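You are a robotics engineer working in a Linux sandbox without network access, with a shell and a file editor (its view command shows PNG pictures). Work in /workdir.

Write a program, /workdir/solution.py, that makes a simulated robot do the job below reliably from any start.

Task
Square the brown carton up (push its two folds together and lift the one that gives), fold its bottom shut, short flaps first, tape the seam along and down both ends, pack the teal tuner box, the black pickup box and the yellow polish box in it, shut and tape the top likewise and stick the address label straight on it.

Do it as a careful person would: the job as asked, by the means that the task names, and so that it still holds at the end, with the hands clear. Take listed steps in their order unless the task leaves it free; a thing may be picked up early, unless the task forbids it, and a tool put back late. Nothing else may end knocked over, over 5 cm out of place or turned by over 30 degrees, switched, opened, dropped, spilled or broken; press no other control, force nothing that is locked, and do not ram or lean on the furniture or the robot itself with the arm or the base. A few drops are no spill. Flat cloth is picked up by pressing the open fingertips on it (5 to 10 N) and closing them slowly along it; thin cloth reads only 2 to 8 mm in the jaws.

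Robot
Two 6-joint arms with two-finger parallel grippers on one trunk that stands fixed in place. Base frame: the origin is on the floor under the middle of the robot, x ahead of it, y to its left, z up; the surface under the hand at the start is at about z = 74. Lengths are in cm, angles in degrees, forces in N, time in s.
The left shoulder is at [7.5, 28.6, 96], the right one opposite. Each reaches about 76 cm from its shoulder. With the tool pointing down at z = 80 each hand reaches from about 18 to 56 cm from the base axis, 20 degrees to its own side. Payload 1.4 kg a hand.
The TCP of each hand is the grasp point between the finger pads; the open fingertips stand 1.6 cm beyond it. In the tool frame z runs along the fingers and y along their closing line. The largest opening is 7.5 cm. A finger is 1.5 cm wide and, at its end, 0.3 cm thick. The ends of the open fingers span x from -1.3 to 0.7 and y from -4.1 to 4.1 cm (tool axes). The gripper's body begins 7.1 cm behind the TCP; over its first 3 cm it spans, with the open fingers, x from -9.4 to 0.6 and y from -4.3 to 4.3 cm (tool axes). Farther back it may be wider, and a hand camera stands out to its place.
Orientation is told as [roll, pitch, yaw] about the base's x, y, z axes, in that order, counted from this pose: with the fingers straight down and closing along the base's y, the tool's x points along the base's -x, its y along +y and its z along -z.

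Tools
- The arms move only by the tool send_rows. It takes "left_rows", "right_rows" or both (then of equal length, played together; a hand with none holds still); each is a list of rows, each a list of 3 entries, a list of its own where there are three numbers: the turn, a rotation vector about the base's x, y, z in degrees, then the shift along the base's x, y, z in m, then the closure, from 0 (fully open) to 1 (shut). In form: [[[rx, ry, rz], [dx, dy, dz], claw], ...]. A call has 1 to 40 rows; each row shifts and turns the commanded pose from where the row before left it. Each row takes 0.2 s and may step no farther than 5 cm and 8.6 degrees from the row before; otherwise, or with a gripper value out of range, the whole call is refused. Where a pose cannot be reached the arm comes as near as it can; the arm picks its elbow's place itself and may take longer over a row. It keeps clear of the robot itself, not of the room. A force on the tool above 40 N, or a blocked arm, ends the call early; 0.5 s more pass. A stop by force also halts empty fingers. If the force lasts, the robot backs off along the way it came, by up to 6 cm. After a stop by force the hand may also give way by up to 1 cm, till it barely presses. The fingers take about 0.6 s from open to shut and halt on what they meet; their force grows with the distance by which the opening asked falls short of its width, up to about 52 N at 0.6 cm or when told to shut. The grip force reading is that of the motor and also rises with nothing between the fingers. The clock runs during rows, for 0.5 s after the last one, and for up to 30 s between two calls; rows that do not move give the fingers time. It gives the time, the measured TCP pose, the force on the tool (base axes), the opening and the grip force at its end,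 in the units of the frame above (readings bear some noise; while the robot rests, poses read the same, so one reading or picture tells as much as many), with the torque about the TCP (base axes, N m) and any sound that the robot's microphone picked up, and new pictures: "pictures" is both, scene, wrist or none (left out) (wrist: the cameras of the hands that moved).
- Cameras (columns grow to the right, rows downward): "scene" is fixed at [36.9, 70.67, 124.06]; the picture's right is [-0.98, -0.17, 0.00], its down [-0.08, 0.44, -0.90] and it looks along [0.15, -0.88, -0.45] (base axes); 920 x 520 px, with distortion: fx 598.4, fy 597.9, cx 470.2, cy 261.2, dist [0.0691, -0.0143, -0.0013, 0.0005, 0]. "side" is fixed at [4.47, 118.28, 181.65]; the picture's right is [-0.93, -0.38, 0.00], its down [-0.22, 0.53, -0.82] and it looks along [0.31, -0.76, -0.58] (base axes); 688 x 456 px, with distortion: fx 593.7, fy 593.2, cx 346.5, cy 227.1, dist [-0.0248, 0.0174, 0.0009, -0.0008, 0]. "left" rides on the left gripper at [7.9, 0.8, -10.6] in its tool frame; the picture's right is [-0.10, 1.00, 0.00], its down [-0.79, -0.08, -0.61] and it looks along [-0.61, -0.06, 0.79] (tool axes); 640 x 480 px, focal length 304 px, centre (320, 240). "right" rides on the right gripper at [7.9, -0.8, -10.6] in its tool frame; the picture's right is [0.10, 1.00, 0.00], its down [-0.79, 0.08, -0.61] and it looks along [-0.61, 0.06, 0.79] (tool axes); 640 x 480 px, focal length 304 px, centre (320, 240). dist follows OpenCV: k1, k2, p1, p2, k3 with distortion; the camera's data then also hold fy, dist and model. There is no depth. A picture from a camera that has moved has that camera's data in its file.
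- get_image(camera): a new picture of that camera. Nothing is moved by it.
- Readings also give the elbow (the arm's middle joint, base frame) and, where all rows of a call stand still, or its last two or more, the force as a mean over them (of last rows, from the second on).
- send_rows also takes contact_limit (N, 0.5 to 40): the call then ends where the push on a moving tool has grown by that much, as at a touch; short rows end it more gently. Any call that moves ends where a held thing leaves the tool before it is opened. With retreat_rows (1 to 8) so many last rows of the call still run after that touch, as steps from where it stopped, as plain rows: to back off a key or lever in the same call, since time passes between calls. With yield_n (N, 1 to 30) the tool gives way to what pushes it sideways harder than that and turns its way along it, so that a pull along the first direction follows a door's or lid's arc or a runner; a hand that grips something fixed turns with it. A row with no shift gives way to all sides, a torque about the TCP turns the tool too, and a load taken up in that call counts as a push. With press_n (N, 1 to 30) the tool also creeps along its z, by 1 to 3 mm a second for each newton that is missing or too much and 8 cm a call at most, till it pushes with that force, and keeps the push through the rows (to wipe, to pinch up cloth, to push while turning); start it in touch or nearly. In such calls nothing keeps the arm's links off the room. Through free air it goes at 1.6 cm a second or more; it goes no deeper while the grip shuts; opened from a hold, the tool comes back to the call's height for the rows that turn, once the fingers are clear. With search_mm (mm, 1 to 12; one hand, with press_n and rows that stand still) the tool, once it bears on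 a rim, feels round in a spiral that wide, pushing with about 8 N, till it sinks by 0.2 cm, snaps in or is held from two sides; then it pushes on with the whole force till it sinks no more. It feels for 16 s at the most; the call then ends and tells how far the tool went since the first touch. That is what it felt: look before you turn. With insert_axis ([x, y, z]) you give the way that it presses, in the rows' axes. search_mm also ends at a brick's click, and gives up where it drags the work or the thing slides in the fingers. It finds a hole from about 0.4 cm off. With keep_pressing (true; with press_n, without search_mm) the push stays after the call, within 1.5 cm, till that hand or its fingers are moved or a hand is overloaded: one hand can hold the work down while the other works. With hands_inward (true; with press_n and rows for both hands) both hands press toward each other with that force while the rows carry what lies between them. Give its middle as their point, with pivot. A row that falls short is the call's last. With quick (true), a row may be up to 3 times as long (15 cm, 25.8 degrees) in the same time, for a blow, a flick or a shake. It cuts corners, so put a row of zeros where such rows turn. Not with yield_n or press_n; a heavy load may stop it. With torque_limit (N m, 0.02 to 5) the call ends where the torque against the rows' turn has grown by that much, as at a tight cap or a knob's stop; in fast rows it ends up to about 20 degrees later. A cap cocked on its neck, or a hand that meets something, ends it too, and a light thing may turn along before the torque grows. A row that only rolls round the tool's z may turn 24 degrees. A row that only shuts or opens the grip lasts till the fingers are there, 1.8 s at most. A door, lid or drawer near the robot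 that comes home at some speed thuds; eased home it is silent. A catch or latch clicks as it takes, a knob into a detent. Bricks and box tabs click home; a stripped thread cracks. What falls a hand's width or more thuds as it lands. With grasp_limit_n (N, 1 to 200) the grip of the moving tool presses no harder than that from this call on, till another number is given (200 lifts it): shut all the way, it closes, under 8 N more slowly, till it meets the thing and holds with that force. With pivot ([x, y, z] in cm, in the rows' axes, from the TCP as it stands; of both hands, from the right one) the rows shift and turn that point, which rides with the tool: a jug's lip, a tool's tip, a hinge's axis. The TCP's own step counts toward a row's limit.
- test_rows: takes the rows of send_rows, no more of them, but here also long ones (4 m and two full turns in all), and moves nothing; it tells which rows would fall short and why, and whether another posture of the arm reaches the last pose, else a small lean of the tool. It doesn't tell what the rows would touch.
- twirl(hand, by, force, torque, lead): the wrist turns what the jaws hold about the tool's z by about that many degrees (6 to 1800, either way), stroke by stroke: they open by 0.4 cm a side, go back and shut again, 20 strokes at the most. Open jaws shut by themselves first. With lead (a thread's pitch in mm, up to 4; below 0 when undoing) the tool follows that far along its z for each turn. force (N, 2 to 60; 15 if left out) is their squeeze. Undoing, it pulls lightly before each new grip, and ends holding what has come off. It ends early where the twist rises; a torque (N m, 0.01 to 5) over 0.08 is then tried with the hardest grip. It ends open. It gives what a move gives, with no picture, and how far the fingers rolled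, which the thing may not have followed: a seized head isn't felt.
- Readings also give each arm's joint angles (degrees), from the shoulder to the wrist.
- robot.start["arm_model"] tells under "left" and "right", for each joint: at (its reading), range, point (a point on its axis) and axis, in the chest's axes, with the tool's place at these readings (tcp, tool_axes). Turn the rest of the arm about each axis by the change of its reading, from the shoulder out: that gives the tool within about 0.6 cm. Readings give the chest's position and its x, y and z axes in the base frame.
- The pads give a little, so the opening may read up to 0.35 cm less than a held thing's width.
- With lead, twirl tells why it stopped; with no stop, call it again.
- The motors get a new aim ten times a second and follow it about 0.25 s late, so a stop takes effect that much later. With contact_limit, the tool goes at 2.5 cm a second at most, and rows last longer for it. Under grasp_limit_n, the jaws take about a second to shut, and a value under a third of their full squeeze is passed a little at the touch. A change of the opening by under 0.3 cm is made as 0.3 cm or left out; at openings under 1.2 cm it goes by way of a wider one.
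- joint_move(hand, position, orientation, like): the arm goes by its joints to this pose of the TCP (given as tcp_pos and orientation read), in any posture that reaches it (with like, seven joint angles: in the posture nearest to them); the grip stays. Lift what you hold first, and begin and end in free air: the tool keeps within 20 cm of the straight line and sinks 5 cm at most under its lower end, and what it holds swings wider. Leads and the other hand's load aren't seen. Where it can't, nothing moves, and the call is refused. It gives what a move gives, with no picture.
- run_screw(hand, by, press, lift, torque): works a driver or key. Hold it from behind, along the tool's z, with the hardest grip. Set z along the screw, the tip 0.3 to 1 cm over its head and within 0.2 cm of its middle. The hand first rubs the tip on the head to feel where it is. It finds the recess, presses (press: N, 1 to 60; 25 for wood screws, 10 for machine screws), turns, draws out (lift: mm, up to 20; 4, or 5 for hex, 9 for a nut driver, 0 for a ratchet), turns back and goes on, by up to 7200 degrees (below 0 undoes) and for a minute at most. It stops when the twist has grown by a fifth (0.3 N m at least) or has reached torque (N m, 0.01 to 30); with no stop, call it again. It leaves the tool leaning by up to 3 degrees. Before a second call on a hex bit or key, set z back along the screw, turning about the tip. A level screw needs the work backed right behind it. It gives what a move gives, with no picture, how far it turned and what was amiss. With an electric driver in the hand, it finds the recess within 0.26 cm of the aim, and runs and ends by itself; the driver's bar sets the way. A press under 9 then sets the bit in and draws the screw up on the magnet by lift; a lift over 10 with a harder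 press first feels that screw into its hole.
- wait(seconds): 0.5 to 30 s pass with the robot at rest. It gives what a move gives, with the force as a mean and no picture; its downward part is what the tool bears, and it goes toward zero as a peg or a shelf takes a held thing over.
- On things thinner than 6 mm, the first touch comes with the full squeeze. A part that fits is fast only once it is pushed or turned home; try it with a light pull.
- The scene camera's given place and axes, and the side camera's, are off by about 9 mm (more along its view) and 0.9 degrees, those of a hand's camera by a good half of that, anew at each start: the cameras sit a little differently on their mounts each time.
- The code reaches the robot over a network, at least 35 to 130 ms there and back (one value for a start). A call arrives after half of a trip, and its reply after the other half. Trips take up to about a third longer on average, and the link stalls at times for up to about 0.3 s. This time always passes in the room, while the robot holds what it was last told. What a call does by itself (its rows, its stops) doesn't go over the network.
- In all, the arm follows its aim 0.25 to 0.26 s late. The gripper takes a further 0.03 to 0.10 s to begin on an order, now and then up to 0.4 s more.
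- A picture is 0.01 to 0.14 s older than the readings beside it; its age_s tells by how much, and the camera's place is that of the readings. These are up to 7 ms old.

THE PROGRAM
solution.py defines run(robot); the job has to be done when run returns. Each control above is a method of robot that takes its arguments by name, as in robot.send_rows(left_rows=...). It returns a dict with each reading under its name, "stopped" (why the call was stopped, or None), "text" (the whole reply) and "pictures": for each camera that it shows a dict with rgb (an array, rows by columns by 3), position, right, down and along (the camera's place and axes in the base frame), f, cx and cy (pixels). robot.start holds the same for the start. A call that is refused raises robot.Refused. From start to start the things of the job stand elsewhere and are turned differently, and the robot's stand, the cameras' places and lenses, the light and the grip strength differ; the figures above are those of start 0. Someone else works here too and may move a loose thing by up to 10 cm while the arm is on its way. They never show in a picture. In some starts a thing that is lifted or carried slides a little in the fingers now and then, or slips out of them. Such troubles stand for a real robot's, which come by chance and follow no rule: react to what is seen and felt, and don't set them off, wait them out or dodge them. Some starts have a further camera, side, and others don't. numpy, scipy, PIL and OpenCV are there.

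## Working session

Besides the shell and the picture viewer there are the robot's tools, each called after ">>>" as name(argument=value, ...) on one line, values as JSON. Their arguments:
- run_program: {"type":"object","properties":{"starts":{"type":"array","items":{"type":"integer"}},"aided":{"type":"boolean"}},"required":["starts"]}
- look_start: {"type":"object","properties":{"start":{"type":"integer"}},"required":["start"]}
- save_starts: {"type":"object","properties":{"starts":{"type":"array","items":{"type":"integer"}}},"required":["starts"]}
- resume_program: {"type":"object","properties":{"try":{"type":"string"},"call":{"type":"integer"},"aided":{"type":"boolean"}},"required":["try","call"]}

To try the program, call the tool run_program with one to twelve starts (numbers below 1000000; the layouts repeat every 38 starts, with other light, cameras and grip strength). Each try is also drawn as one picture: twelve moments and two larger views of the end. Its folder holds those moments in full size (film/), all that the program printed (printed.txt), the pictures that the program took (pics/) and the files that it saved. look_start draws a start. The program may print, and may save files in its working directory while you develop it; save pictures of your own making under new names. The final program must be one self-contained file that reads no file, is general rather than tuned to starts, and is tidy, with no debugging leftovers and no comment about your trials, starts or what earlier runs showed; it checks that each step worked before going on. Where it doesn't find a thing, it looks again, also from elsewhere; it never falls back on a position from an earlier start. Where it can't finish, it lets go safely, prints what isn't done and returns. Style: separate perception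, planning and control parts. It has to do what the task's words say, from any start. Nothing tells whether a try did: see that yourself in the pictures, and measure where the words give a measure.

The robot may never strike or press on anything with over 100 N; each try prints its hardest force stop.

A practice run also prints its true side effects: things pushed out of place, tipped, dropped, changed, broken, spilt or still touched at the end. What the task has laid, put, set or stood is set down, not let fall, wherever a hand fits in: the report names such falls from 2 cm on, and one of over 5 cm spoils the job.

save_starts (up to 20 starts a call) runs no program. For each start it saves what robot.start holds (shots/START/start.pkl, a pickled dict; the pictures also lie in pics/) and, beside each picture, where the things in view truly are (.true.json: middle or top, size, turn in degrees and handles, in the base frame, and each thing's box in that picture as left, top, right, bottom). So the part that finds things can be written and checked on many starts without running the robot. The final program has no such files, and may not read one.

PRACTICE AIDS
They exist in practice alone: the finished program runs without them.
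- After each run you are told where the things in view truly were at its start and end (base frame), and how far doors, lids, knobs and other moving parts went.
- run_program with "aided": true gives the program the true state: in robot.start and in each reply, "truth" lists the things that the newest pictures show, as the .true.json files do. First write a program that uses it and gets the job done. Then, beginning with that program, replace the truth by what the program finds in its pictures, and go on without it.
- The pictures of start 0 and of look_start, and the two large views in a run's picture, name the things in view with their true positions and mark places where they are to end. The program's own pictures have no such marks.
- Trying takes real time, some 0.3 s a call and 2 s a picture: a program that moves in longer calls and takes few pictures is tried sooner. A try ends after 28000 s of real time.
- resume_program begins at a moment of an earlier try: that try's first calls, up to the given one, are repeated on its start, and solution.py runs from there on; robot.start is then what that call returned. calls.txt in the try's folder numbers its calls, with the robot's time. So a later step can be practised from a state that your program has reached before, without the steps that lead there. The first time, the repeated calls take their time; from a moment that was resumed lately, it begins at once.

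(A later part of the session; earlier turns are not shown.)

```bash
cd /workdir && cat src/a_kin.py src/b_body.py
```

```text
import itertools
import math
import numpy as np
import cv2
from scipy.spatial.distance import cdist
from scipy.spatial.transform import Rotation
from scipy.optimize import least_squares

# ---------------------------------------------------------------- geometry

X, Y, Z = np.eye(3)
TABLE_Z = 74.0
TOOL_DOWN = np.diag([-1.0, 1.0, -1.0])


def vec(*values):
    return np.array(values, float)


def unit(v):
    return np.asarray(v, float) / np.linalg.norm(v)


def turn(axis, degrees):
    x, y, z = axis
    n = math.sqrt(x * x + y * y + z * z)
    x, y, z = x / n, y / n, z / n
    c, s = math.cos(math.radians(degrees)), math.sin(math.radians(degrees))
    k = 1 - c
    return np.array([[c + x * x * k, x * y * k - z * s, x * z * k + y * s],
                     [x * y * k + z * s, c + y * y * k, y * z * k - x * s],
                     [x * z * k - y * s, y * z * k + x * s, c + z * z * k]])


def rotvec(R):
    return Rotation.from_matrix(R).as_rotvec(degrees=True)


def from_rotvec(v):
    return Rotation.from_rotvec(v, degrees=True).as_matrix()


def from_rpy(rpy):
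    return Rotation.from_euler("xyz", rpy, degrees=True).as_matrix() @ TOOL_DOWN


def to_rpy(R):
    return Rotation.from_matrix(R @ TOOL_DOWN).as_euler("xyz", degrees=True)


def tool_axes(along, camera_side):
    """Tool orientation with the fingers along one direction and the camera toward another."""
    z = unit(along)
    x = unit(camera_side - z * np.dot(camera_side, z))
    return np.column_stack([x, np.cross(z, x), z])


def wrap(degrees, period=360.0):
    return (degrees + period / 2) % period - period / 2


class Pose:
    """A rigid frame: position in cm and rotation matrix."""

    def __init__(self, p=(0, 0, 0), R=None):
        self.p = np.array(p, float)
        self.R = np.eye(3) if R is None else np.array(R, float)

    def __matmul__(self, other):
        return Pose(self.p + self.R @ other.p, self.R @ other.R)

    def __call__(self, *points):
        pts = np.asarray(points[0] if len(points) == 1 else points, float)
        return pts @ self.R.T + self.p

    def inv(self):
        return Pose(-self.R.T @ self.p, self.R.T)

    def shifted(self, d):
        return Pose(self.p + d, self.R)

    def advanced(self, d):
        return Pose(self.p + self.R[:, 2] * d, self.R)

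    def turned(self, axis, degrees, about=None):
        T = turn(axis, degrees)
        about = self.p if about is None else about
        return Pose(about + T @ (self.p - about), T @ self.R)

    def toward(self, other, s):
        return Pose(self.p + s * (other.p - self.p), from_rotvec(s * rotvec(other.R @ self.R.T)) @ self.R)

    def gap(self, other):
        return np.linalg.norm(self.p - other.p), np.linalg.norm(rotvec(other.R @ self.R.T))

    @property
    def yaw(self):
        return math.degrees(math.atan2(self.R[1, 0], self.R[0, 0]))


# ---------------------------------------------------------------- arm kinematics

JOINT_LOW = vec(-148, -88, 2, -88, 2, -118)
JOINT_HIGH = vec(173, 118, 175, 88, 178, 118)
SHOULDER_OUT, SHOULDER_Z, UPPER_ARM, FOREARM, FOREARM_BEND, WRIST_LINK = 2.0, 96.0, 26.4, 25.22, 13.76, 7.4
WRIST_IN_TOOL = vec(-4.4, 0.0, -16.65)
SIDE = {"left": 1.0, "right": -1.0}


def arm_base(hand):
    return vec(6.0, 30.0 * SIDE[hand], SHOULDER_Z)


def arm_points(hand, q):
    """Shoulder, elbow, the two wrist joints and the tool pose at the joint angles q."""
    s = SIDE[hand]
    heading = turn(Z, -s * q[0])
    shoulder = arm_base(hand) + heading @ X * SHOULDER_OUT
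    elbow = shoulder + heading @ turn(Y, q[1]) @ Z * UPPER_ARM
    wrist = elbow + heading @ turn(Y, q[1] + q[2] - FOREARM_BEND) @ Z * FOREARM
    link = heading @ turn(Y, q[1] + q[2] + q[3])
    centre = wrist + link @ Z * WRIST_LINK
    R = link @ turn(X, -s * (q[4] - 90)) @ turn(Z, -s * q[5])
    return shoulder, elbow, wrist, centre, Pose(centre - R @ WRIST_IN_TOOL, R)


def forward(hand, q):
    return arm_points(hand, q)[-1]


def inverse(hand, pose):
    """Joint angles of the elbow-up posture for a tool pose, or None beyond the arm's length."""
    s = SIDE[hand]
    w = pose(WRIST_IN_TOOL) - arm_base(hand)
    azimuth = math.degrees(math.atan2(w[1], w[0]))
    local = turn(Z, -azimuth) @ pose.R
    pitch = math.degrees(math.atan2(local[0, 2], local[2, 2])) % 360
    rest = turn(Y, -pitch) @ local
    swing = math.degrees(math.atan2(-rest[1, 2], rest[2, 2]))
    roll = math.degrees(math.atan2(-rest[0, 1], rest[0, 0]))
    r = math.hypot(w[0], w[1]) - SHOULDER_OUT - WRIST_LINK * math.sin(math.radians(pitch))
    h = w[2] - WRIST_LINK * math.cos(math.radians(pitch))
    c = (r * r + h * h - UPPER_ARM ** 2 - FOREARM ** 2) / (2 * UPPER_ARM * FOREARM)
    if abs(c) > 1:
        return None
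    bend = math.acos(c)
    q2 = math.degrees(math.atan2(r, h) - math.atan2(FOREARM * math.sin(bend), UPPER_ARM + FOREARM * c))
    q3 = math.degrees(bend) + FOREARM_BEND
    return vec(-s * azimuth, q2, q3, pitch - q2 - q3, 90 - s * swing, -s * roll)


def joint_margin(hand, pose):
    """Degrees by which a pose stays inside the joint ranges (5 for each cm of reach left); negative beyond them."""
    q = inverse(hand, pose)
    if q is None:
        return -90.0
    stretch = 5 * (UPPER_ARM + FOREARM) * (1 - math.cos(math.radians(q[2] - FOREARM_BEND) / 2))
    return float(min((q - JOINT_LOW).min(), (JOINT_HIGH - q).min(), stretch))


# ---------------------------------------------------------------- the robot's shape

FINGER_PROFILE = vec((-6.6, -5.0, -3.5, -2.1, -0.8, 0.4, 1.6), (-9.5, -7.6, -5.6, -4.3, -3.0, -2.1, -1.3),
                     (2.4, 2.2, 1.6, 1.1, 0.63, 0.45, 0.25))
FINGER_SECTIONS = [(z, *(np.interp(z, FINGER_PROFILE[0], row) for row in FINGER_PROFILE[1:])) for z in np.linspace(1.6, -6.6, 12)]
FINGER_OUTLINE = np.array([(x, side * depth, z, side / 2) for z, low, thick in FINGER_SECTIONS
                           for x in np.linspace(low, 0.7, int(2.6 - low / 4)) for depth in (0.0, thick) for side in (-1, 1)])
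HOUSING = np.array(
    [(x, y, z) for x in np.linspace(-9.4, 0.6, 9) for y in np.linspace(-4.3, 4.3, 8) for z in (-7.1, -8.6, -10.1)
     if abs(y) > 4 or abs(x + 4.4) > 4]
    + [(-4.4 + 3 * math.cos(a), 3 * math.sin(a), z) for a in np.arange(8) * math.pi / 4 for z in (-12.5, -15, -17.5, -20)]
    + [(x, y, z) for x, z in ((9.6, -11.0), (8.3, -9.5), (8.3, -12.6), (6.8, -11.0)) for y in (-1.8, -0.6, 0.6, 1.8)]
    + [(x, 0.0, -11.0) for x in (1.8, 3.0, 4.2, 5.4)])
HAND_BULK = np.array([(-6.5, 0, -8.6, 4.6), (-2.0, 0, -8.6, 4.6), (-4.4, 0, -14, 3.5), (8.3, 0, -11, 2.3), (4, 0, -11, 2)])
FOREARM_BULK = np.array([(0, y, 0, 5.0) for y in (-3.8, 0, 3.8)] + [(-6, y, 2.5, 3.4) for y in (-1.5, 1.5)]
                        + [(-6, 0, z, 3.5) for z in (6, 9, 12, 15, 18, 21)])
WRIST_BULK = np.array([(0, 0, 0, 4.2), (-3, 0, 4, 3.6), (0, 0, WRIST_LINK, 3.3), (-4, 0, WRIST_LINK, 3.5), (-7, 0, WRIST_LINK, 3.6)])
FULL_GAP = 7.5
FINGERTIP = vec(-0.3, 0.0, 1.6)
FINGER_TAPER = np.maximum(1.0, 6.0 / (1.601 - FINGER_OUTLINE[:, 2]))


class Block:
    """An oriented box: the pose of its middle and its size."""

    def __init__(self, pose, size):
        self.pose = pose
        self.size = np.array(size, float)

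    def corners(self):
        return self.pose(np.array(list(itertools.product((-0.5, 0.5), repeat=3))) * self.size)

    def distances(self, points):
        """Signed distances of points."""
        d = np.abs((points - self.pose.p) @ self.pose.R) - self.size / 2
        return np.sqrt((np.maximum(d, 0) ** 2).sum(axis=-1)) + np.minimum(d.max(axis=-1), 0)

    def crossed(self, points, eye):
        """Whether the block lies between points and an eye."""
        start, half = (points - self.pose.p) @ self.pose.R, np.maximum(self.size / 2 - 0.03, 0.005)
        way = (eye - self.pose.p) @ self.pose.R - start + 1e-9
        near, far = (-np.sign(way) * half - start) / way, (np.sign(way) * half - start) / way
        return np.maximum(near.max(axis=1), 0) < np.minimum(far.min(axis=1), 1)


CARRIAGE = Block(Pose((-4.4, 0, -8.3)), (10, 9.4, 3.4))


def placed(balls, pose):
    return np.column_stack([pose(balls[:, :3]), balls[:, 3]])


class Posture:
    """An arm at given joint angles: its outline, and balls that fill it."""

    def __init__(self, hand, q, gap, load=None):
        self.hand, self.q = hand, q
        shoulder, elbow, wrist, centre, self.tool = arm_points(hand, q)
        forearm = Pose(elbow, turn(Z, -SIDE[hand] * q[0]) @ turn(Y, q[1] + q[2]))
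        link = Pose(wrist, forearm.R @ turn(Y, q[3]))
        links = np.vstack([placed(FOREARM_BULK, forearm), placed(WRIST_BULK, link)])
        fingers = FINGER_OUTLINE[:, :3] + np.outer(FINGER_OUTLINE[:, 3], Y * gap)
        points = self.tool(np.vstack([fingers, HOUSING]))
        load = np.zeros((0, 4)) if load is None else load
        hand_balls, load = placed(HAND_BULK, self.tool), placed(load, self.tool)
        self.upper_arm = np.array([(*(shoulder + (elbow - shoulder) * t), 4.0) for t in np.linspace(-0.2, 0.9, 9)])
        self.outline = np.vstack([np.column_stack([points, np.zeros(len(points))]), links, load])
        self.front = np.vstack([np.column_stack([points[:len(fingers)], np.full(len(fingers), 0.1)]), hand_balls, load])
        self.bulk = np.vstack([self.front, links, self.upper_arm])


class Sweep:
    """The space that an arm fills in several postures."""

    def __init__(self, postures):
        self.bulk = np.vstack([posture.bulk for posture in postures])


def ball_gap(some, others):
    return float((cdist(some[:, :3], others[:, :3]) - some[:, None, 3] - others[None, :, 3]).min())
```

```bash
cd /workdir && cat src/c_calib.py src/c_view.py
```

```text
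# ---------------------------------------------------------------- perception: the arms' own errors

CAMERA_MOUNT = {"left": Pose((7.95, 0.78, -10.65), from_rotvec((-28.45, -31.34, 91.8))),
                "right": Pose((7.95, -0.78, -10.65), from_rotvec((-30.6, -27.7, 81.12)))}
BASE_LEAN = -0.9
GEAR_PLAY = vec(0.0, 0.11, 0.11, 0.11, 0.13, 0.0)
GEAR_GIVE = vec(0.0, 0.03, 0.03, 0.28, 0.22, 0.0)


def joint_axes(hand, q):
    """A point on each joint's axis, the axes and the tool pose."""
    s = SIDE[hand]
    shoulder, elbow, wrist, centre, tool = arm_points(hand, q)
    heading = turn(Z, -s * q[0])
    swing = heading @ turn(Y, q[1] + q[2] + q[3])[:, 0]
    points = np.array([arm_base(hand), shoulder, elbow, wrist, centre, centre])
    return points, np.array([-s * Z, heading[:, 1], heading[:, 1], heading[:, 1], -s * swing, -s * tool.R[:, 2]]), tool


def joint_torques(hand, q, force, at):
    """Torques in N m that a force on the tool puts on the joints."""
    points, axes, _ = joint_axes(hand, q)
    return (np.cross(at - points, force) * axes).sum(axis=1) / 100


def weight_torques(hand, q):
    points, axes, tool = joint_axes(hand, q)
    masses = ((2, 1.4, (points[1] + points[2]) / 2), (3, 1.0, (points[2] + points[3]) / 2), (3, 0.45, points[3]),
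              (4, 0.4, points[4]), (6, 0.7, tool(-3.5, 0, -9)))
    torques = np.zeros(6)
    for joints, mass, at in masses:
        lever = at - points[:joints]
        torques[:joints] += 0.0981 * mass * (lever[:, 0] * axes[:joints, 1] - lever[:, 1] * axes[:joints, 0])
    return torques


class ArmModel:
    """Links an arm's readings to where its tool and camera truly are."""

    SPREAD = vec(0.5, 0.5, 0.5, 2.5, 1.8, 3.0, 0.35, 0.35, 0.5, 0.4, 0.4, 0.4, 0.3, 0.4, 0.4, 0.4, 0.4)
    USUAL_POSTURE = vec(25, 20, 100, 60, 90, 25)

    def __init__(self, hand, errors=None):
        """The errors are those of the six joints, the camera's place and turn, the base's lean and the tool's place."""
        self.hand = hand
        self.errors = np.zeros(len(self.SPREAD)) if errors is None else np.array(errors, float)
        nominal, usual = CAMERA_MOUNT[hand], self.USUAL_POSTURE
        self.mount = Pose(nominal.p + self.errors[6:9], from_rotvec(self.errors[9:12]) @ nominal.R)
        self.lean = Pose(R=turn(Y, self.errors[13] + BASE_LEAN) @ turn(X, self.errors[12]))
        self.lean = self.lean.shifted(forward(hand, usual).p - self.tool(usual).p + self.errors[14:])

    def joint_errors(self, q):
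        torques = weight_torques(self.hand, q)
        return self.errors[:6] + GEAR_PLAY * np.tanh(torques / 0.05) + GEAR_GIVE * torques

    def tool(self, readings):
        return self.lean @ forward(self.hand, readings + self.joint_errors(readings))

    def camera(self, readings):
        return self.tool(readings) @ self.mount

    def readings(self, pose):
        q = inverse(self.hand, self.lean.inv() @ pose)
        return None if q is None else q - self.joint_errors(q)


def match_features(views):
    """Corresponding points of all pairs of views: the views' numbers and the rays in the cameras' frames."""
    sift = cv2.SIFT_create(1500, contrastThreshold=0.012)
    rays, codes = [], []
    for view in views:
        spots, code = sift.detectAndCompute(cv2.cvtColor(view.rgb, cv2.COLOR_RGB2GRAY), view.free)
        code = np.ones((0, 128), np.float32) if code is None else code
        rays.append(view.local_rays(np.reshape([spot.pt for spot in spots], (-1, 2)) - 0.25))
        codes.append(np.sqrt(code / code.sum(axis=1, keepdims=True)))
    found = []
    for i, j in itertools.combinations(range(len(views)), 2):
        if min(len(codes[i]), len(codes[j])) < 20:
            continue
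        likeness = codes[i] @ codes[j].T
        rows, best, back = np.arange(len(likeness)), likeness.argmax(axis=1), likeness.argmax(axis=0)
        first = 1 - likeness[rows, best]
        likeness[rows, best] = 0
        keep = rows[(first < 0.6 * (1 - likeness.max(axis=1))) & (back[best] == rows)]
        if len(keep) >= 12:
            found.append(np.column_stack([np.full(len(keep), i), np.full(len(keep), j), rays[i][keep], rays[j][best[keep]]]))
    found = np.vstack(found) if found else np.zeros((0, 8))
    return found[:, 0].astype(int), found[:, 1].astype(int), found[:, 2:5], found[:, 5:]


def ray_misses(cameras, matches):
    """By what angle matched rays miss each other, and how that changes with both cameras' poses."""
    i, j, a, b = matches
    places, axes = np.array([c.p for c in cameras]), np.array([c.R for c in cameras])
    a, b = np.einsum("nij,nj->ni", axes[i], a), np.einsum("nij,nj->ni", axes[j], b)
    base = places[j] - places[i]
    ta, bt, ab = np.cross(base, a), np.cross(b, base), np.cross(a, b)
    norm = np.sqrt((ta ** 2 + bt ** 2).sum(axis=1, keepdims=True)) + 1e-6
    miss = (base * ab).sum(axis=1, keepdims=True) / norm
    by_shift = ab / norm - miss * base / (base ** 2).sum(axis=1, keepdims=True)
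    slopes = np.zeros((len(i), len(cameras), 6))
    slopes[np.arange(len(i)), i] = np.hstack([-by_shift, np.radians(np.cross(a, bt) / norm)])
    slopes[np.arange(len(i)), j] = np.hstack([by_shift, np.radians(np.cross(b, ta) / norm)])
    return miss[:, 0], slopes.reshape(len(i), -1)


def table_misses(cameras, matches):
    """By what angles matched rays miss each other on the table top, and how that changes with both cameras' poses."""
    places, axes = np.array([c.p for c in cameras]), np.array([c.R for c in cameras])
    count = len(matches[0])
    miss, length, slopes = np.zeros((count, 2)), np.zeros(count), np.zeros((count, 2, len(cameras), 6))
    for sign, k, rays in ((1, matches[0], matches[2]), (-1, matches[1], matches[3])):
        rays = np.einsum("nij,nj->ni", axes[k], rays)
        depth = (TABLE_Z - places[k, 2]) / rays[:, 2]
        by_shift = np.eye(3)[:2] - rays[:, :2, None] * Z / rays[:, 2, None, None]
        by_turn = np.radians(np.cross(rays[:, None], by_shift)) * depth[:, None, None]
        slopes[np.arange(count), :, k] = sign * np.concatenate([by_shift, by_turn], axis=2)
        miss += sign * (places[k] + rays * depth[:, None])[:, :2]
        length += (depth / rays[:, 2]) ** 2
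    length = np.sqrt(length)
    return (miss / length[:, None]).ravel(), (slopes / length[:, None, None, None]).reshape(2 * count, -1)


def triangulate(cameras, matches):
    """Places of the matched points, and which of them were seen from well apart."""
    i, j, a, b = matches
    places, axes = np.array([c.p for c in cameras]), np.array([c.R for c in cameras])
    a, b = np.einsum("nij,nj->ni", axes[i], a), np.einsum("nij,nj->ni", axes[j], b)
    across = np.cross(a, b)
    size = (across ** 2).sum(axis=1)
    depth = (np.cross(places[j] - places[i], b) * across).sum(axis=1) / (size + 1e-12)
    return places[i] + a * depth[:, None], (size > 0.03) & (depth > 8) & (depth < 70)


def table_matches(cameras, matches):
    """Those matches that lie in the most crowded level plane near the table's height."""
    points, sure = triangulate(cameras, matches)
    sure &= (np.abs(ray_misses(cameras, matches)[0]) < 0.003) & (np.abs(points[:, 2] - TABLE_Z) < 2.5)
    around = np.column_stack([np.ones(len(points)), points[:, :2] - (45, 0)])
    planes = np.array(list(itertools.product(TABLE_Z + np.arange(-1.5, 1.5, 0.1), *[np.arange(-0.03, 0.031, 0.005)] * 2)))
    sample = np.flatnonzero(sure)[::max(1, sure.sum() // 600)]
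    heights = points[sample, 2:] - around[sample] @ planes.T
    plane = planes[(np.exp(-(heights / 0.15) ** 2) - (heights < -0.4)).sum(axis=0).argmax()]
    return tuple(part[sure & (np.abs(points[:, 2] - around @ plane) < 0.25)] for part in matches)


def calibrate(views, matches):
    """Fits both arms' joint and camera errors to the matched rays and the table. Returns the models and sound points."""
    count, size = len(views), len(ArmModel.SPREAD)
    spread = np.concatenate([ArmModel.SPREAD] * 2 + [vec(0.05, 0.05, 0.05, 0.1, 0.1, 0.1)] * count)
    chain = np.hstack([np.zeros((6 * count, 2 * size)), np.eye(6 * count)])
    first = {hand: size * k for k, hand in enumerate(SIDE)}
    for n, view in enumerate(views):
        nominal = ArmModel(view.hand).camera(view.readings)
        for k, step in enumerate(np.eye(size) * 0.1):
            moved = ArmModel(view.hand, step).camera(view.readings)
            chain[6 * n:6 * n + 6, first[view.hand] + k] = 10 * np.r_[moved.p - nominal.p, rotvec(moved.R @ nominal.R.T)]
    x, on_table = np.zeros(len(spread)), None
    for step in range(34):
        models = {hand: ArmModel(hand, x[k:k + size]) for hand, k in first.items()}
        cameras = [models[view.hand].camera(view.readings) for view in views]
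        cameras = [Pose(c.p + d[:3], from_rotvec(d[3:]) @ c.R) for c, d in zip(cameras, x[2 * size:].reshape(-1, 6))]
        if step in (24, 29):
            on_table = table_matches(cameras, matches)
        terms = [(*ray_misses(cameras, matches), max(0.0025, 0.1 * 0.8 ** step))]
        if on_table and len(on_table[0]):
            terms.append((*table_misses(cameras, on_table), 0.01 if step < 27 else 0.0025))
        normal, pull = np.diag(spread ** -2), x / spread ** 2
        for miss, slopes, scale in terms:
            weight = 1 / (1 + (miss / scale) ** 2) / scale
            slopes *= weight[:, None]
            normal += chain.T @ (slopes.T @ slopes) @ chain
            pull += chain.T @ (slopes.T @ (miss * weight))
        x -= np.linalg.solve(normal, pull)
    for view, camera in zip(views, cameras):
        view.pose = camera
    points, sure = triangulate(cameras, matches)
    return models, points[sure & (np.abs(terms[0][0]) < 0.003)]


# ---------------------------------------------------------------- perception: pictures

TINTS = {"card": ((0.14, 0.62), (-0.85, -0.22), (2.5, 9)), "tape": ((0.3, 1.0), (-9, -0.8), (2.5, 9)),
         "red": ((0.55, 9), (-0.5, 9), (2.5, 9)), "teal": ((-9, -0.12), (-0.3, 0.3), (2.5, 9)),
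         "yellow": ((0.05, 0.5), (-9, -0.85), (3, 9)), "dark": ((-0.12, 0.24), (-0.24, 0.3), (0, 4.9)),
         "white": ((-0.12, 0.17), (-0.25, 0.2), (4.75, 9))}
EDGE_TURNS = 8
EDGE_FLOOR = (0.15, 0.25, 0.35)


class View:
    """One picture of a hand camera, with the joint readings and the opening of the jaws at which it was taken."""

    def __init__(self, hand, picture, readings, gap, model):
        self.hand, self.readings = hand, readings
        self.rgb = np.ascontiguousarray(picture["rgb"], np.uint8)
        self.f, self.centre = float(picture["f"]), vec(picture["cx"] - 0.5, picture["cy"] - 0.5)
        self.free = np.ones(self.rgb.shape[:2], np.uint8)
        self.pose = model.mount
        fingers = FINGER_OUTLINE[:, :3] + np.outer(FINGER_OUTLINE[:, 3], Y * gap)
        for part in (fingers[FINGER_OUTLINE[:, 3] > 0], fingers[FINGER_OUTLINE[:, 3] < 0], CARRIAGE.corners()):
            cv2.fillPoly(self.free, [cv2.convexHull(self.project(part).astype(np.int32))], 0)
        self.free = cv2.erode(self.free, np.ones((17, 17), np.uint8))
        self.pose = model.camera(readings)
        self.maps = {}

    def hide(self, balls):
        """Masks what balls cover."""
        local = self.pose.inv()(balls[:, :3])
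        for pixel, place, radius in zip(self.project(balls[:, :3]), local, balls[:, 3]):
            if place[2] > max(radius + 1, np.linalg.norm(place) / 2):
                cv2.circle(self.free, tuple(map(int, pixel)), int(self.f * radius / place[2]), 0, -1)

    def project(self, points):
        return self.pixels(self.pose.inv()(points))

    def pixels(self, local):
        return self.centre + self.f * local[..., :2] / np.maximum(local[..., 2:], 0.5)

    def local_rays(self, pixels):
        flat = (np.asarray(pixels, float) - self.centre) / self.f
        rays = np.concatenate([flat, np.ones(flat.shape[:-1] + (1,))], axis=-1)
        return rays / np.linalg.norm(rays, axis=-1, keepdims=True)

    def read(self, layers, layer, pixels):
        """Values of a stack of maps, of any resolution, at pixels of the picture."""
        height, width = layers.shape[1:]
        cells = ((pixels + 0.5) * (width / self.free.shape[1])).astype(np.int32)
        return layers[layer, np.clip(cells[..., 1], 0, height - 1), np.clip(cells[..., 0], 0, width - 1)]

    def sees(self, points):
        return self.read(self.packed("free", lambda: [self.free.astype(np.float32)]), 0, self.project(points)) > 0

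    def packed(self, key, make):
        """A stack of maps from -100 to 100, zero on the rim and where the robot is in the way."""
        if key not in self.maps:
            layers = np.array([np.rint(100 * layer).astype(np.int8) for layer in make()])
            free = cv2.resize(self.free * 255, layers.shape[:0:-1], interpolation=cv2.INTER_AREA) > 200
            free[[0, -1]] = free[:, [0, -1]] = False
            self.maps[key] = layers * free
        return self.maps[key]

    def chroma(self, rgb):
        """Logarithms of red and of blue over green, and of the brightness."""
        red, green, blue = cv2.split(np.log(rgb.astype(np.float32) + 6))
        return red - green, blue - green, (red + green + blue) / 3

    def tints(self):
        """For each tint, how well the pixels have it."""
        def make():
            channels = self.chroma(cv2.pyrDown(self.rgb))
            for ranges in TINTS.values():
                inside = [np.minimum(value - low, high - value) / soft for value, (low, high), soft in zip(channels, ranges, (0.04, 0.05, 0.15))]
                yield np.clip(np.min(inside, axis=0), -1, 1)

        return self.packed("tints", make)

    def edges(self, level):
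        """For each direction across an edge, how well the pixels lie on one; higher levels forgive more."""
        def sharp():
            channels = [cv2.GaussianBlur(c, (0, 0), blur) * gain for c, blur, gain in
                        zip(self.chroma(cv2.add(self.rgb, (12, 12, 12, 0))), (1.4, 1.4, 0.9), (1.0, 0.8, 1.0))]
            slopes = [(cv2.Sobel(c, -1, 1, 0, scale=1 / 8), cv2.Sobel(c, -1, 0, 1, scale=1 / 8)) for c in channels]
            xx, xy, yy = (cv2.GaussianBlur(sum(s[i] * s[j] for s in slopes), (0, 0), 0.7) for i, j in ((0, 0), (0, 1), (1, 1)))
            size = np.sqrt(xx + yy)
            height = (size / (cv2.dilate(size, np.ones((5, 5), np.uint8)) + 0.008)) ** 2 / (xx + yy + 1e-9)
            for angle in 2 * np.pi * np.arange(EDGE_TURNS) / EDGE_TURNS:
                yield height * np.maximum((xx - yy) * math.cos(angle) + 2 * xy * math.sin(angle), 0) - EDGE_FLOOR[0]

        def widened():
            for layer in self.edges(level - 1):
                wide = cv2.dilate(layer.astype(np.float32) / 100, np.ones((3, 3), np.uint8))
                yield cv2.pyrDown(wide) + EDGE_FLOOR[level - 1] - EDGE_FLOOR[level]

        return self.packed(level, widened if level else sharp)
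```

```bash
cd /workdir && cat src/d_things.py src/e_fit.py dev.py; cat /tmp/v1.py
```

```text
# ---------------------------------------------------------------- the things' shapes

CARD = 0.34
FLAP = 8.1
WALL_HALF = vec(11.17, 8.17)
HINGE_HEIGHT = (4.7, 5.1)
SHUT_HEIGHT = HINGE_HEIGHT[1] + CARD / 2
OPEN_HEIGHT = HINGE_HEIGHT[1] + FLAP


class Carton:
    """The squared carton. Its frame lies in the middle of the walls, x along the seam and z toward the upper end."""

    def __init__(self, pose):
        self.pose = pose

    def flap(self, axis, side, angle):
        """Frame on a flap's hinge, y along the flap and z out of its outer face. Axis 0 has the short flaps."""
        out = side * np.eye(3)[axis]
        along = math.cos(math.radians(angle)) * Z - math.sin(math.radians(angle)) * out
        across = np.cross(Z, out)
        return self.pose @ Pose(out * WALL_HALF[axis] + Z * HINGE_HEIGHT[axis], np.column_stack([across, along, np.cross(across, along)]))

    def flap_block(self, axis, side, angle):
        return Block(self.flap(axis, side, angle) @ Pose((0, FLAP / 2, 0)), (2 * WALL_HALF[1 - axis] - CARD, FLAP, CARD))

    def blocks(self, short=0.0, long=0.0):
        """Walls and upper flaps, these folded in by the given angles (one for both, or one for each side)."""
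        blocks = []
        for axis, angles in enumerate((short, long)):
            for side, angle in zip((1, -1), np.broadcast_to(angles, 2)):
                size = np.append(2 * WALL_HALF + CARD, OPEN_HEIGHT + HINGE_HEIGHT[axis])
                size[axis] = CARD
                middle = side * np.eye(3)[axis] * WALL_HALF[axis] + Z * (HINGE_HEIGHT[axis] - size[2] / 2)
                blocks += [Block(self.pose @ Pose(middle), size), self.flap_block(axis, side, angle)]
        return blocks

    def hull(self, below=OPEN_HEIGHT, above=OPEN_HEIGHT):
        return Block(self.pose @ Pose((0, 0, (above - below) / 2)), (*(2 * WALL_HALF + CARD), above + below))


ROLL = vec(3.7, 0.9, 0.0)
ROLLER = vec(14.15, -5.05, 0.0)
ROLLER_RADIUS = 1.2
GUN_WIDTH = 5.8
GUN_WEIGHT = 3.0
GUN_MIDDLE = vec(0.5, -1.0, 0.0)
GUN_PARTS = ("roll", "nose", "handle")
HANDLE_Y = -1.7
GUN_BALLS = np.array([(*(ROLL + turn(Z, a) @ X * 3.3 + Z * z), 2.1) for a in range(0, 360, 45) for z in (-1, 1)]
                     + [(x, HANDLE_Y, 0, 1.7) for x in (-14, -11.5, -9, -6.5, -4)]
                     + [(x, y, z, 1.3) for x, y in ((14.15, -5.05), (12.7, -2.8), (10.5, -4)) for z in (-1.6, 1.6)])


def gun_blocks(gun):
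    """The tape gun's roll, nose and handle. Its frame has x toward the nose and z up as it lies."""
    return [Block(gun @ Pose(ROLL), (10, 10, GUN_WIDTH)), Block(gun @ Pose((11.5, -3.9, 0)), (7.8, 4.8, GUN_WIDTH)),
            Block(gun @ Pose((-8.3, HANDLE_Y, 0)), (14.2, 2.1, 3.6))]


# ---------------------------------------------------------------- perception: fitting shapes to pictures

class Shape:
    """What a thing looks like: solid blocks, points on its edges with their directions, and points of known tints."""

    def __init__(self):
        self.blocks = []
        self.rims, self.runs, self.spots, self.tints = np.zeros((0, 3)), np.zeros((0, 3)), np.zeros((0, 3)), np.zeros(0, int)

    def curve(self, points):
        points = np.asarray(points, float)
        self.rims, self.runs = np.vstack([self.rims, (points[1:] + points[:-1]) / 2]), np.vstack([self.runs, np.diff(points, axis=0)])
        return self

    def paint(self, points, tint):
        if tint:
            self.spots, self.tints = np.vstack([self.spots, points]), np.append(self.tints, [list(TINTS).index(tint)] * len(points))
        return self

    def solid(self, block, tint, spacing=1.0):
        """Adds a block, its edges and the tint of its faces."""
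        self.blocks.append(block)
        for axis in range(3):
            along, first, second = np.roll(np.diag(block.size / 2), -axis, axis=0)
            count = int(block.size[axis] / spacing + 0.5)
            for a, b in itertools.product((1, -1), repeat=2) if count else ():
                self.curve(block.pose(np.outer(np.linspace(-1, 1, count + 1), along) + a * first + b * second))
            counts = [int(2 * np.linalg.norm(half) / (2 * spacing) + 0.5) for half in (first, second)]
            face = [a * first + b * second for a, b in itertools.product(*[(np.arange(n) * 2 + 1 - n) / max(n, 1) for n in counts])]
            for side in (1, -1) if face else ():
                self.paint(block.pose(np.array(face) + side * along), tint)
        return self

    def shown(self, view, pose, screens=()):
        """Which of the edge points and of the tinted points neither the thing itself nor other blocks hide from a camera."""
        points, eye = np.vstack([self.rims, self.spots]), pose.inv()(view.pose.p)
        hidden = np.zeros(len(points), bool)
        for block in self.blocks + [Block(pose.inv() @ screen.pose, screen.size) for screen in screens]:
            hidden |= block.crossed(points, eye)
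        return ~hidden[:len(self.rims)], ~hidden[len(self.rims):]


class Fit:
    """Moves a shape in the plane of its x and y axes till it agrees best with some views."""

    def __init__(self, shape, views, screens=()):
        self.shape, self.views, self.screens = shape, views, screens

    def votes(self, view, pose, moves, level):
        """What a view holds at the edge points and at the tinted points, for each move (x, y, turn) from a pose."""
        rims, spots = self.shape.shown(view, pose, self.screens)
        points = np.vstack([self.shape.rims[rims], self.shape.spots[spots]]).astype(np.float32)
        seen = view.pose.inv() @ pose
        run = view.pixels(seen(self.shape.rims[rims] + self.shape.runs[rims] / 10)) - view.pixels(seen(self.shape.rims[rims]))
        across = np.rint(np.arctan2(run[:, 0], -run[:, 1]) / np.pi * EDGE_TURNS).astype(int) % EDGE_TURNS
        turns, which = np.unique(moves[:, 2], return_inverse=True)
        turned = np.array([points @ (seen.R @ turn(Z, angle)).T for angle in turns], np.float32)
        pixels = view.pixels(turned[which] + (moves[:, :2] @ seen.R.T[:2] + seen.p).astype(np.float32)[:, None])
        return (view.read(view.edges(level), across, pixels[:, :len(across)]),
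                view.read(view.tints(), self.shape.tints[spots], pixels[:, len(across):]))

    def scores(self, pose, moves=np.zeros((1, 3)), level=0):
        votes = [self.votes(view, pose, moves, level) for view in self.views]
        return sum(edges.sum(axis=1) + 0.5 * tints.sum(axis=1) for edges, tints in votes) / 100

    def best_move(self, pose, shifts, turns, level):
        moves = np.array(list(itertools.product(shifts, shifts, turns)), float)
        scores = self.scores(pose, moves, level)
        x, y, angle = moves[scores.argmax()]
        return scores.max(), pose @ Pose((x, y, 0), turn(Z, angle))

    def polish(self, pose, stages=((1, 0.45), (0, 0.2), (0, 0.08))):
        lever = np.linalg.norm(self.shape.rims[:, :2], axis=1).mean()
        for level, step in stages:
            steps = np.array((0, -1, 1, -2, 2)) * step
            score, pose = self.best_move(pose, steps, np.degrees(steps / lever), level)
        return score, pose

    def search(self, guess, reach, swing):
        """The best pose within some cm and degrees of a guess."""
        lever = np.linalg.norm(self.shape.rims[:, :2], axis=1).mean()
        turns = np.linspace(-swing, swing, 2 * math.ceil(math.radians(swing) * lever / 0.9) + 1)
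        shifts = np.arange(-math.ceil(reach), math.ceil(reach) + 1)
        rough = sorted((self.best_move(guess @ Pose(R=turn(Z, angle)), shifts, [0], 2) for angle in turns), key=lambda item: -item[0])
        return max((self.polish(pose) for _, pose in rough[:4]), key=lambda item: item[0])[1]

    def agreement(self, pose):
        """How well the edges and the tints are borne out, from -1 to 1 each."""
        votes = [self.votes(view, pose, np.zeros((1, 3)), 0) for view in self.views]
        return [float(part.sum()) / 100 / (np.count_nonzero(part) + 10) for part in map(np.hstack, zip(*votes))]


def best_views(shape, pose, views, count):
    """Those views that show most of a shape, and from near."""
    def worth(view):
        return view.sees(pose(shape.rims)).sum() / max(np.linalg.norm(view.pose.p - pose.p), 25) ** 0.7

    return sorted(views, key=worth, reverse=True)[:count]
# offline helpers
import json, pickle, glob, os, sys
for _f in ('a_kin','b_body','c_calib','c_view','d_things','e_fit','e_things','f_plan','f2_flaps','f2_gun','f2_clamp','f2_boxes','g_ctl'): exec(open(f'/workdir/src/{_f}.py').read())
np.set_printoptions(precision=2, suppress=True, linewidth=200)
def load(path):
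    d=json.load(open(path[:-4]+'.json')); d['rgb']=cv2.imread(path)[:,:,::-1].copy(); return d
def campose(d):
    M=np.array([d['right'],d['down'],d['along']],float).T
    return Pose(d['position'],Rotation.from_matrix(M).as_matrix())
def proj(d,pts,P=None):
    P=P or campose(d); c=P.inv()(np.asarray(pts,float))
    return np.stack([d['f']*c[...,0]/c[...,2]+d['cx'],d['f']*c[...,1]/c[...,2]+d['cy']],-1)
def truth(i):
    th={}
    for f in glob.glob(f'/workdir/shots/{i}/pics/*.true.json'):
        for t in json.load(open(f))['things']: th[t['name']]=t
    return th
def draw(im,uv,col=(255,0,0),closed=True):
    cv2.polylines(im,[np.round(np.asarray(uv)*16).astype(np.int32)],closed,col,1,cv2.LINE_AA,4)
def save(im,name='/workdir/pics/m.png'): cv2.imwrite(name,im[:,:,::-1])
def grid(ims,cols,w=None):
    if w: ims=[cv2.resize(i,(w,int(i.shape[0]*w/i.shape[1])),interpolation=cv2.INTER_AREA) for i in ims]
    h=max(i.shape[0] for i in ims); ww=max(i.shape[1] for i in ims); rows=(len(ims)+cols-1)//cols
    M=np.zeros((rows*h,cols*ww,3),np.uint8)
    for k,i in enumerate(ims): M[(k//cols)*h:(k//cols)*h+i.shape[0],(k%cols)*ww:(k%cols)*ww+i.shape[1]]=i
    return M
CAL35 = {"left": [1.13, 0.67, -0.4, -1.34, -0.39, 0.25, -0.31, -0.08, -0.2, 0.37, 0.11, 0.01, -0.06, -0.95], "right": [-0.48, 0.64, 0.02, 1.0, 1.12, -4.56, 0.05, 0.21, 0.12, 0.08, 0.16, -0.14, -0.4, -1.23]}
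def replies(run):
    f=open(f'/workdir/runs/{run}/replies.pkl','rb'); out=[]
    while True:
        try: out.append(pickle.load(f))
        except EOFError: return out
def projd(d,pts):
    c=campose(d).inv()(np.asarray(pts,float))
    return cv2.projectPoints(c,np.zeros(3),np.zeros(3),np.array([[d['f'],0,d['cx']],[0,d.get('fy',d['f']),d['cy']],[0,0,1]]),np.array(d.get('dist',[0]*5),float))[0][:,0]
def why(room, hand, aim, other=None, load=None, touched=()):
    if joint_margin(hand, aim.pose) < -50: return 'far'
    p = aim.posture(hand, load); pts, rad = p.outline[:, :3], p.outline[:, 3]
    g = {n: (b.distances(pts) - rad) for n, b in list(room.blocks.items()) + list(enumerate(touched))}
    g = {n: (round(float(d.min()), 1), int(d.argmin())) for n, d in g.items() if d.min() < 2}
    return dict(g, margin=round(joint_margin(hand, aim.pose)), own=round(ball_gap(p.front, p.upper_arm) - 1.5, 1), other=other and round(ball_gap(p.bulk, other.bulk), 1), q=p.q.round().astype(int).tolist())
def true_carton(T):
    c = T["brown carton"]; w = [t for n, t in T.items() if n.endswith("wall")]
    w = T.get("brown carton left wall") or w[0]
    ey = -unit(w["axis"]); ang = 180 - w["now"] if "back" in w["name"] else w["now"]
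    ex = turn(Z, c["yaw"]) @ X; ex = unit(ex - ey * (ex @ ey)); ez = np.cross(ex, ey); a = math.radians(ang)
    return Pose(np.array(c["centre"]) + ez * (0.17 + 8 * math.sin(a)) + ex * 8 * math.cos(a), np.column_stack([ex, -ez, ey]))
def tool_of(r, h): return ArmModel(h, CAL35[h]).tool(np.delete(np.array(r[h + "_joint angles"], float), 2))
STARTS69=(1,3,8,12,14,21,23,28,29,33,34,37)
def survey(run):
    data,T=pickle.load(open(f'/workdir/runs/{run}/survey.pkl','rb')); fs=sorted(glob.glob(f'/workdir/runs/{run}/pics/*.png'))
    fs=[f for f in fs if not os.path.basename(f).startswith('000') and f.endswith(('left.png','right.png'))][:len(data)]
    return [View(h,dict(rgb=cv2.imread(f)[:,:,::-1],f=ff,cx=c[0]+.5,cy=c[1]+.5),q,7.5,ArmModel(h)) for (h,q,ff,c),f in zip(data,fs)],T

def calibrated(s,run='069'):
    V,T=survey(f'{run}_start{s}'); e,poses,pts=pickle.load(open(f'/workdir/runs/{run}_start{s}/cal.pkl','rb'))
    for v,(p,R) in zip(V,poses): v.pose=Pose(p,R)
    return V,T,{h:ArmModel(h,e[h]) for h in e},pts

def overlay(v,shape,pose,zoom=None,size=400,screens=()):
    r,sp=shape.shown(v,pose,screens); P=v.project(pose(shape.rims[r])); ok=v.sees(pose(shape.rims[r]))
    Q=P[ok] if ok.sum()>3 else P; c=np.clip((Q.min(0)+Q.max(0))/2,0,(640,480)); half=min(320,(Q.max(0)-Q.min(0)).max()/2+12); k=size/2/half
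    im=np.where(v.free[...,None]>0,v.rgb,v.rgb//2+np.uint8([0,0,90]))
    im=cv2.warpAffine(im,np.array([[k,0,size/2-k*c[0]],[0,k,size/2-k*c[1]]]),(size,size),flags=cv2.INTER_CUBIC)
    for p in (P-c)*k+size/2: cv2.circle(im,tuple(np.rint(np.clip(p,-999,9999)*4).astype(int).tolist()),4,(0,255,0),-1,cv2.LINE_AA,2)
    return im
exec(open('/workdir/dev.py').read())
V,T,mo,pts=calibrated(28); g=T['red tape gun']; G=Pose(g['centre'],turn(Z,g['yaw']))
S=Shape().solid(Block(Pose((-9.3,HANDLE_Y,0)),(12.1,2.1,3.6)),'red')
for r,z in ((5.4,2.4),(5.4,-2.4),(3.6,2.9)): S.curve([ROLL+turn(Z,a)@X*r+Z*z for a in range(0,361,12)])
S.curve([ROLLER+turn(Z,a)@X*1.2+Z*2.9 for a in range(0,361,30)])
ims=[overlay(v,S,G,size=530) for v in best_views(S,G,V,5)]
v=V[0]; ims.append(cv2.resize(np.where(v.free[...,None]>0,v.rgb,v.rgb//2+np.uint8([0,0,90])),(530,400)))
save(grid(ims,3))
```

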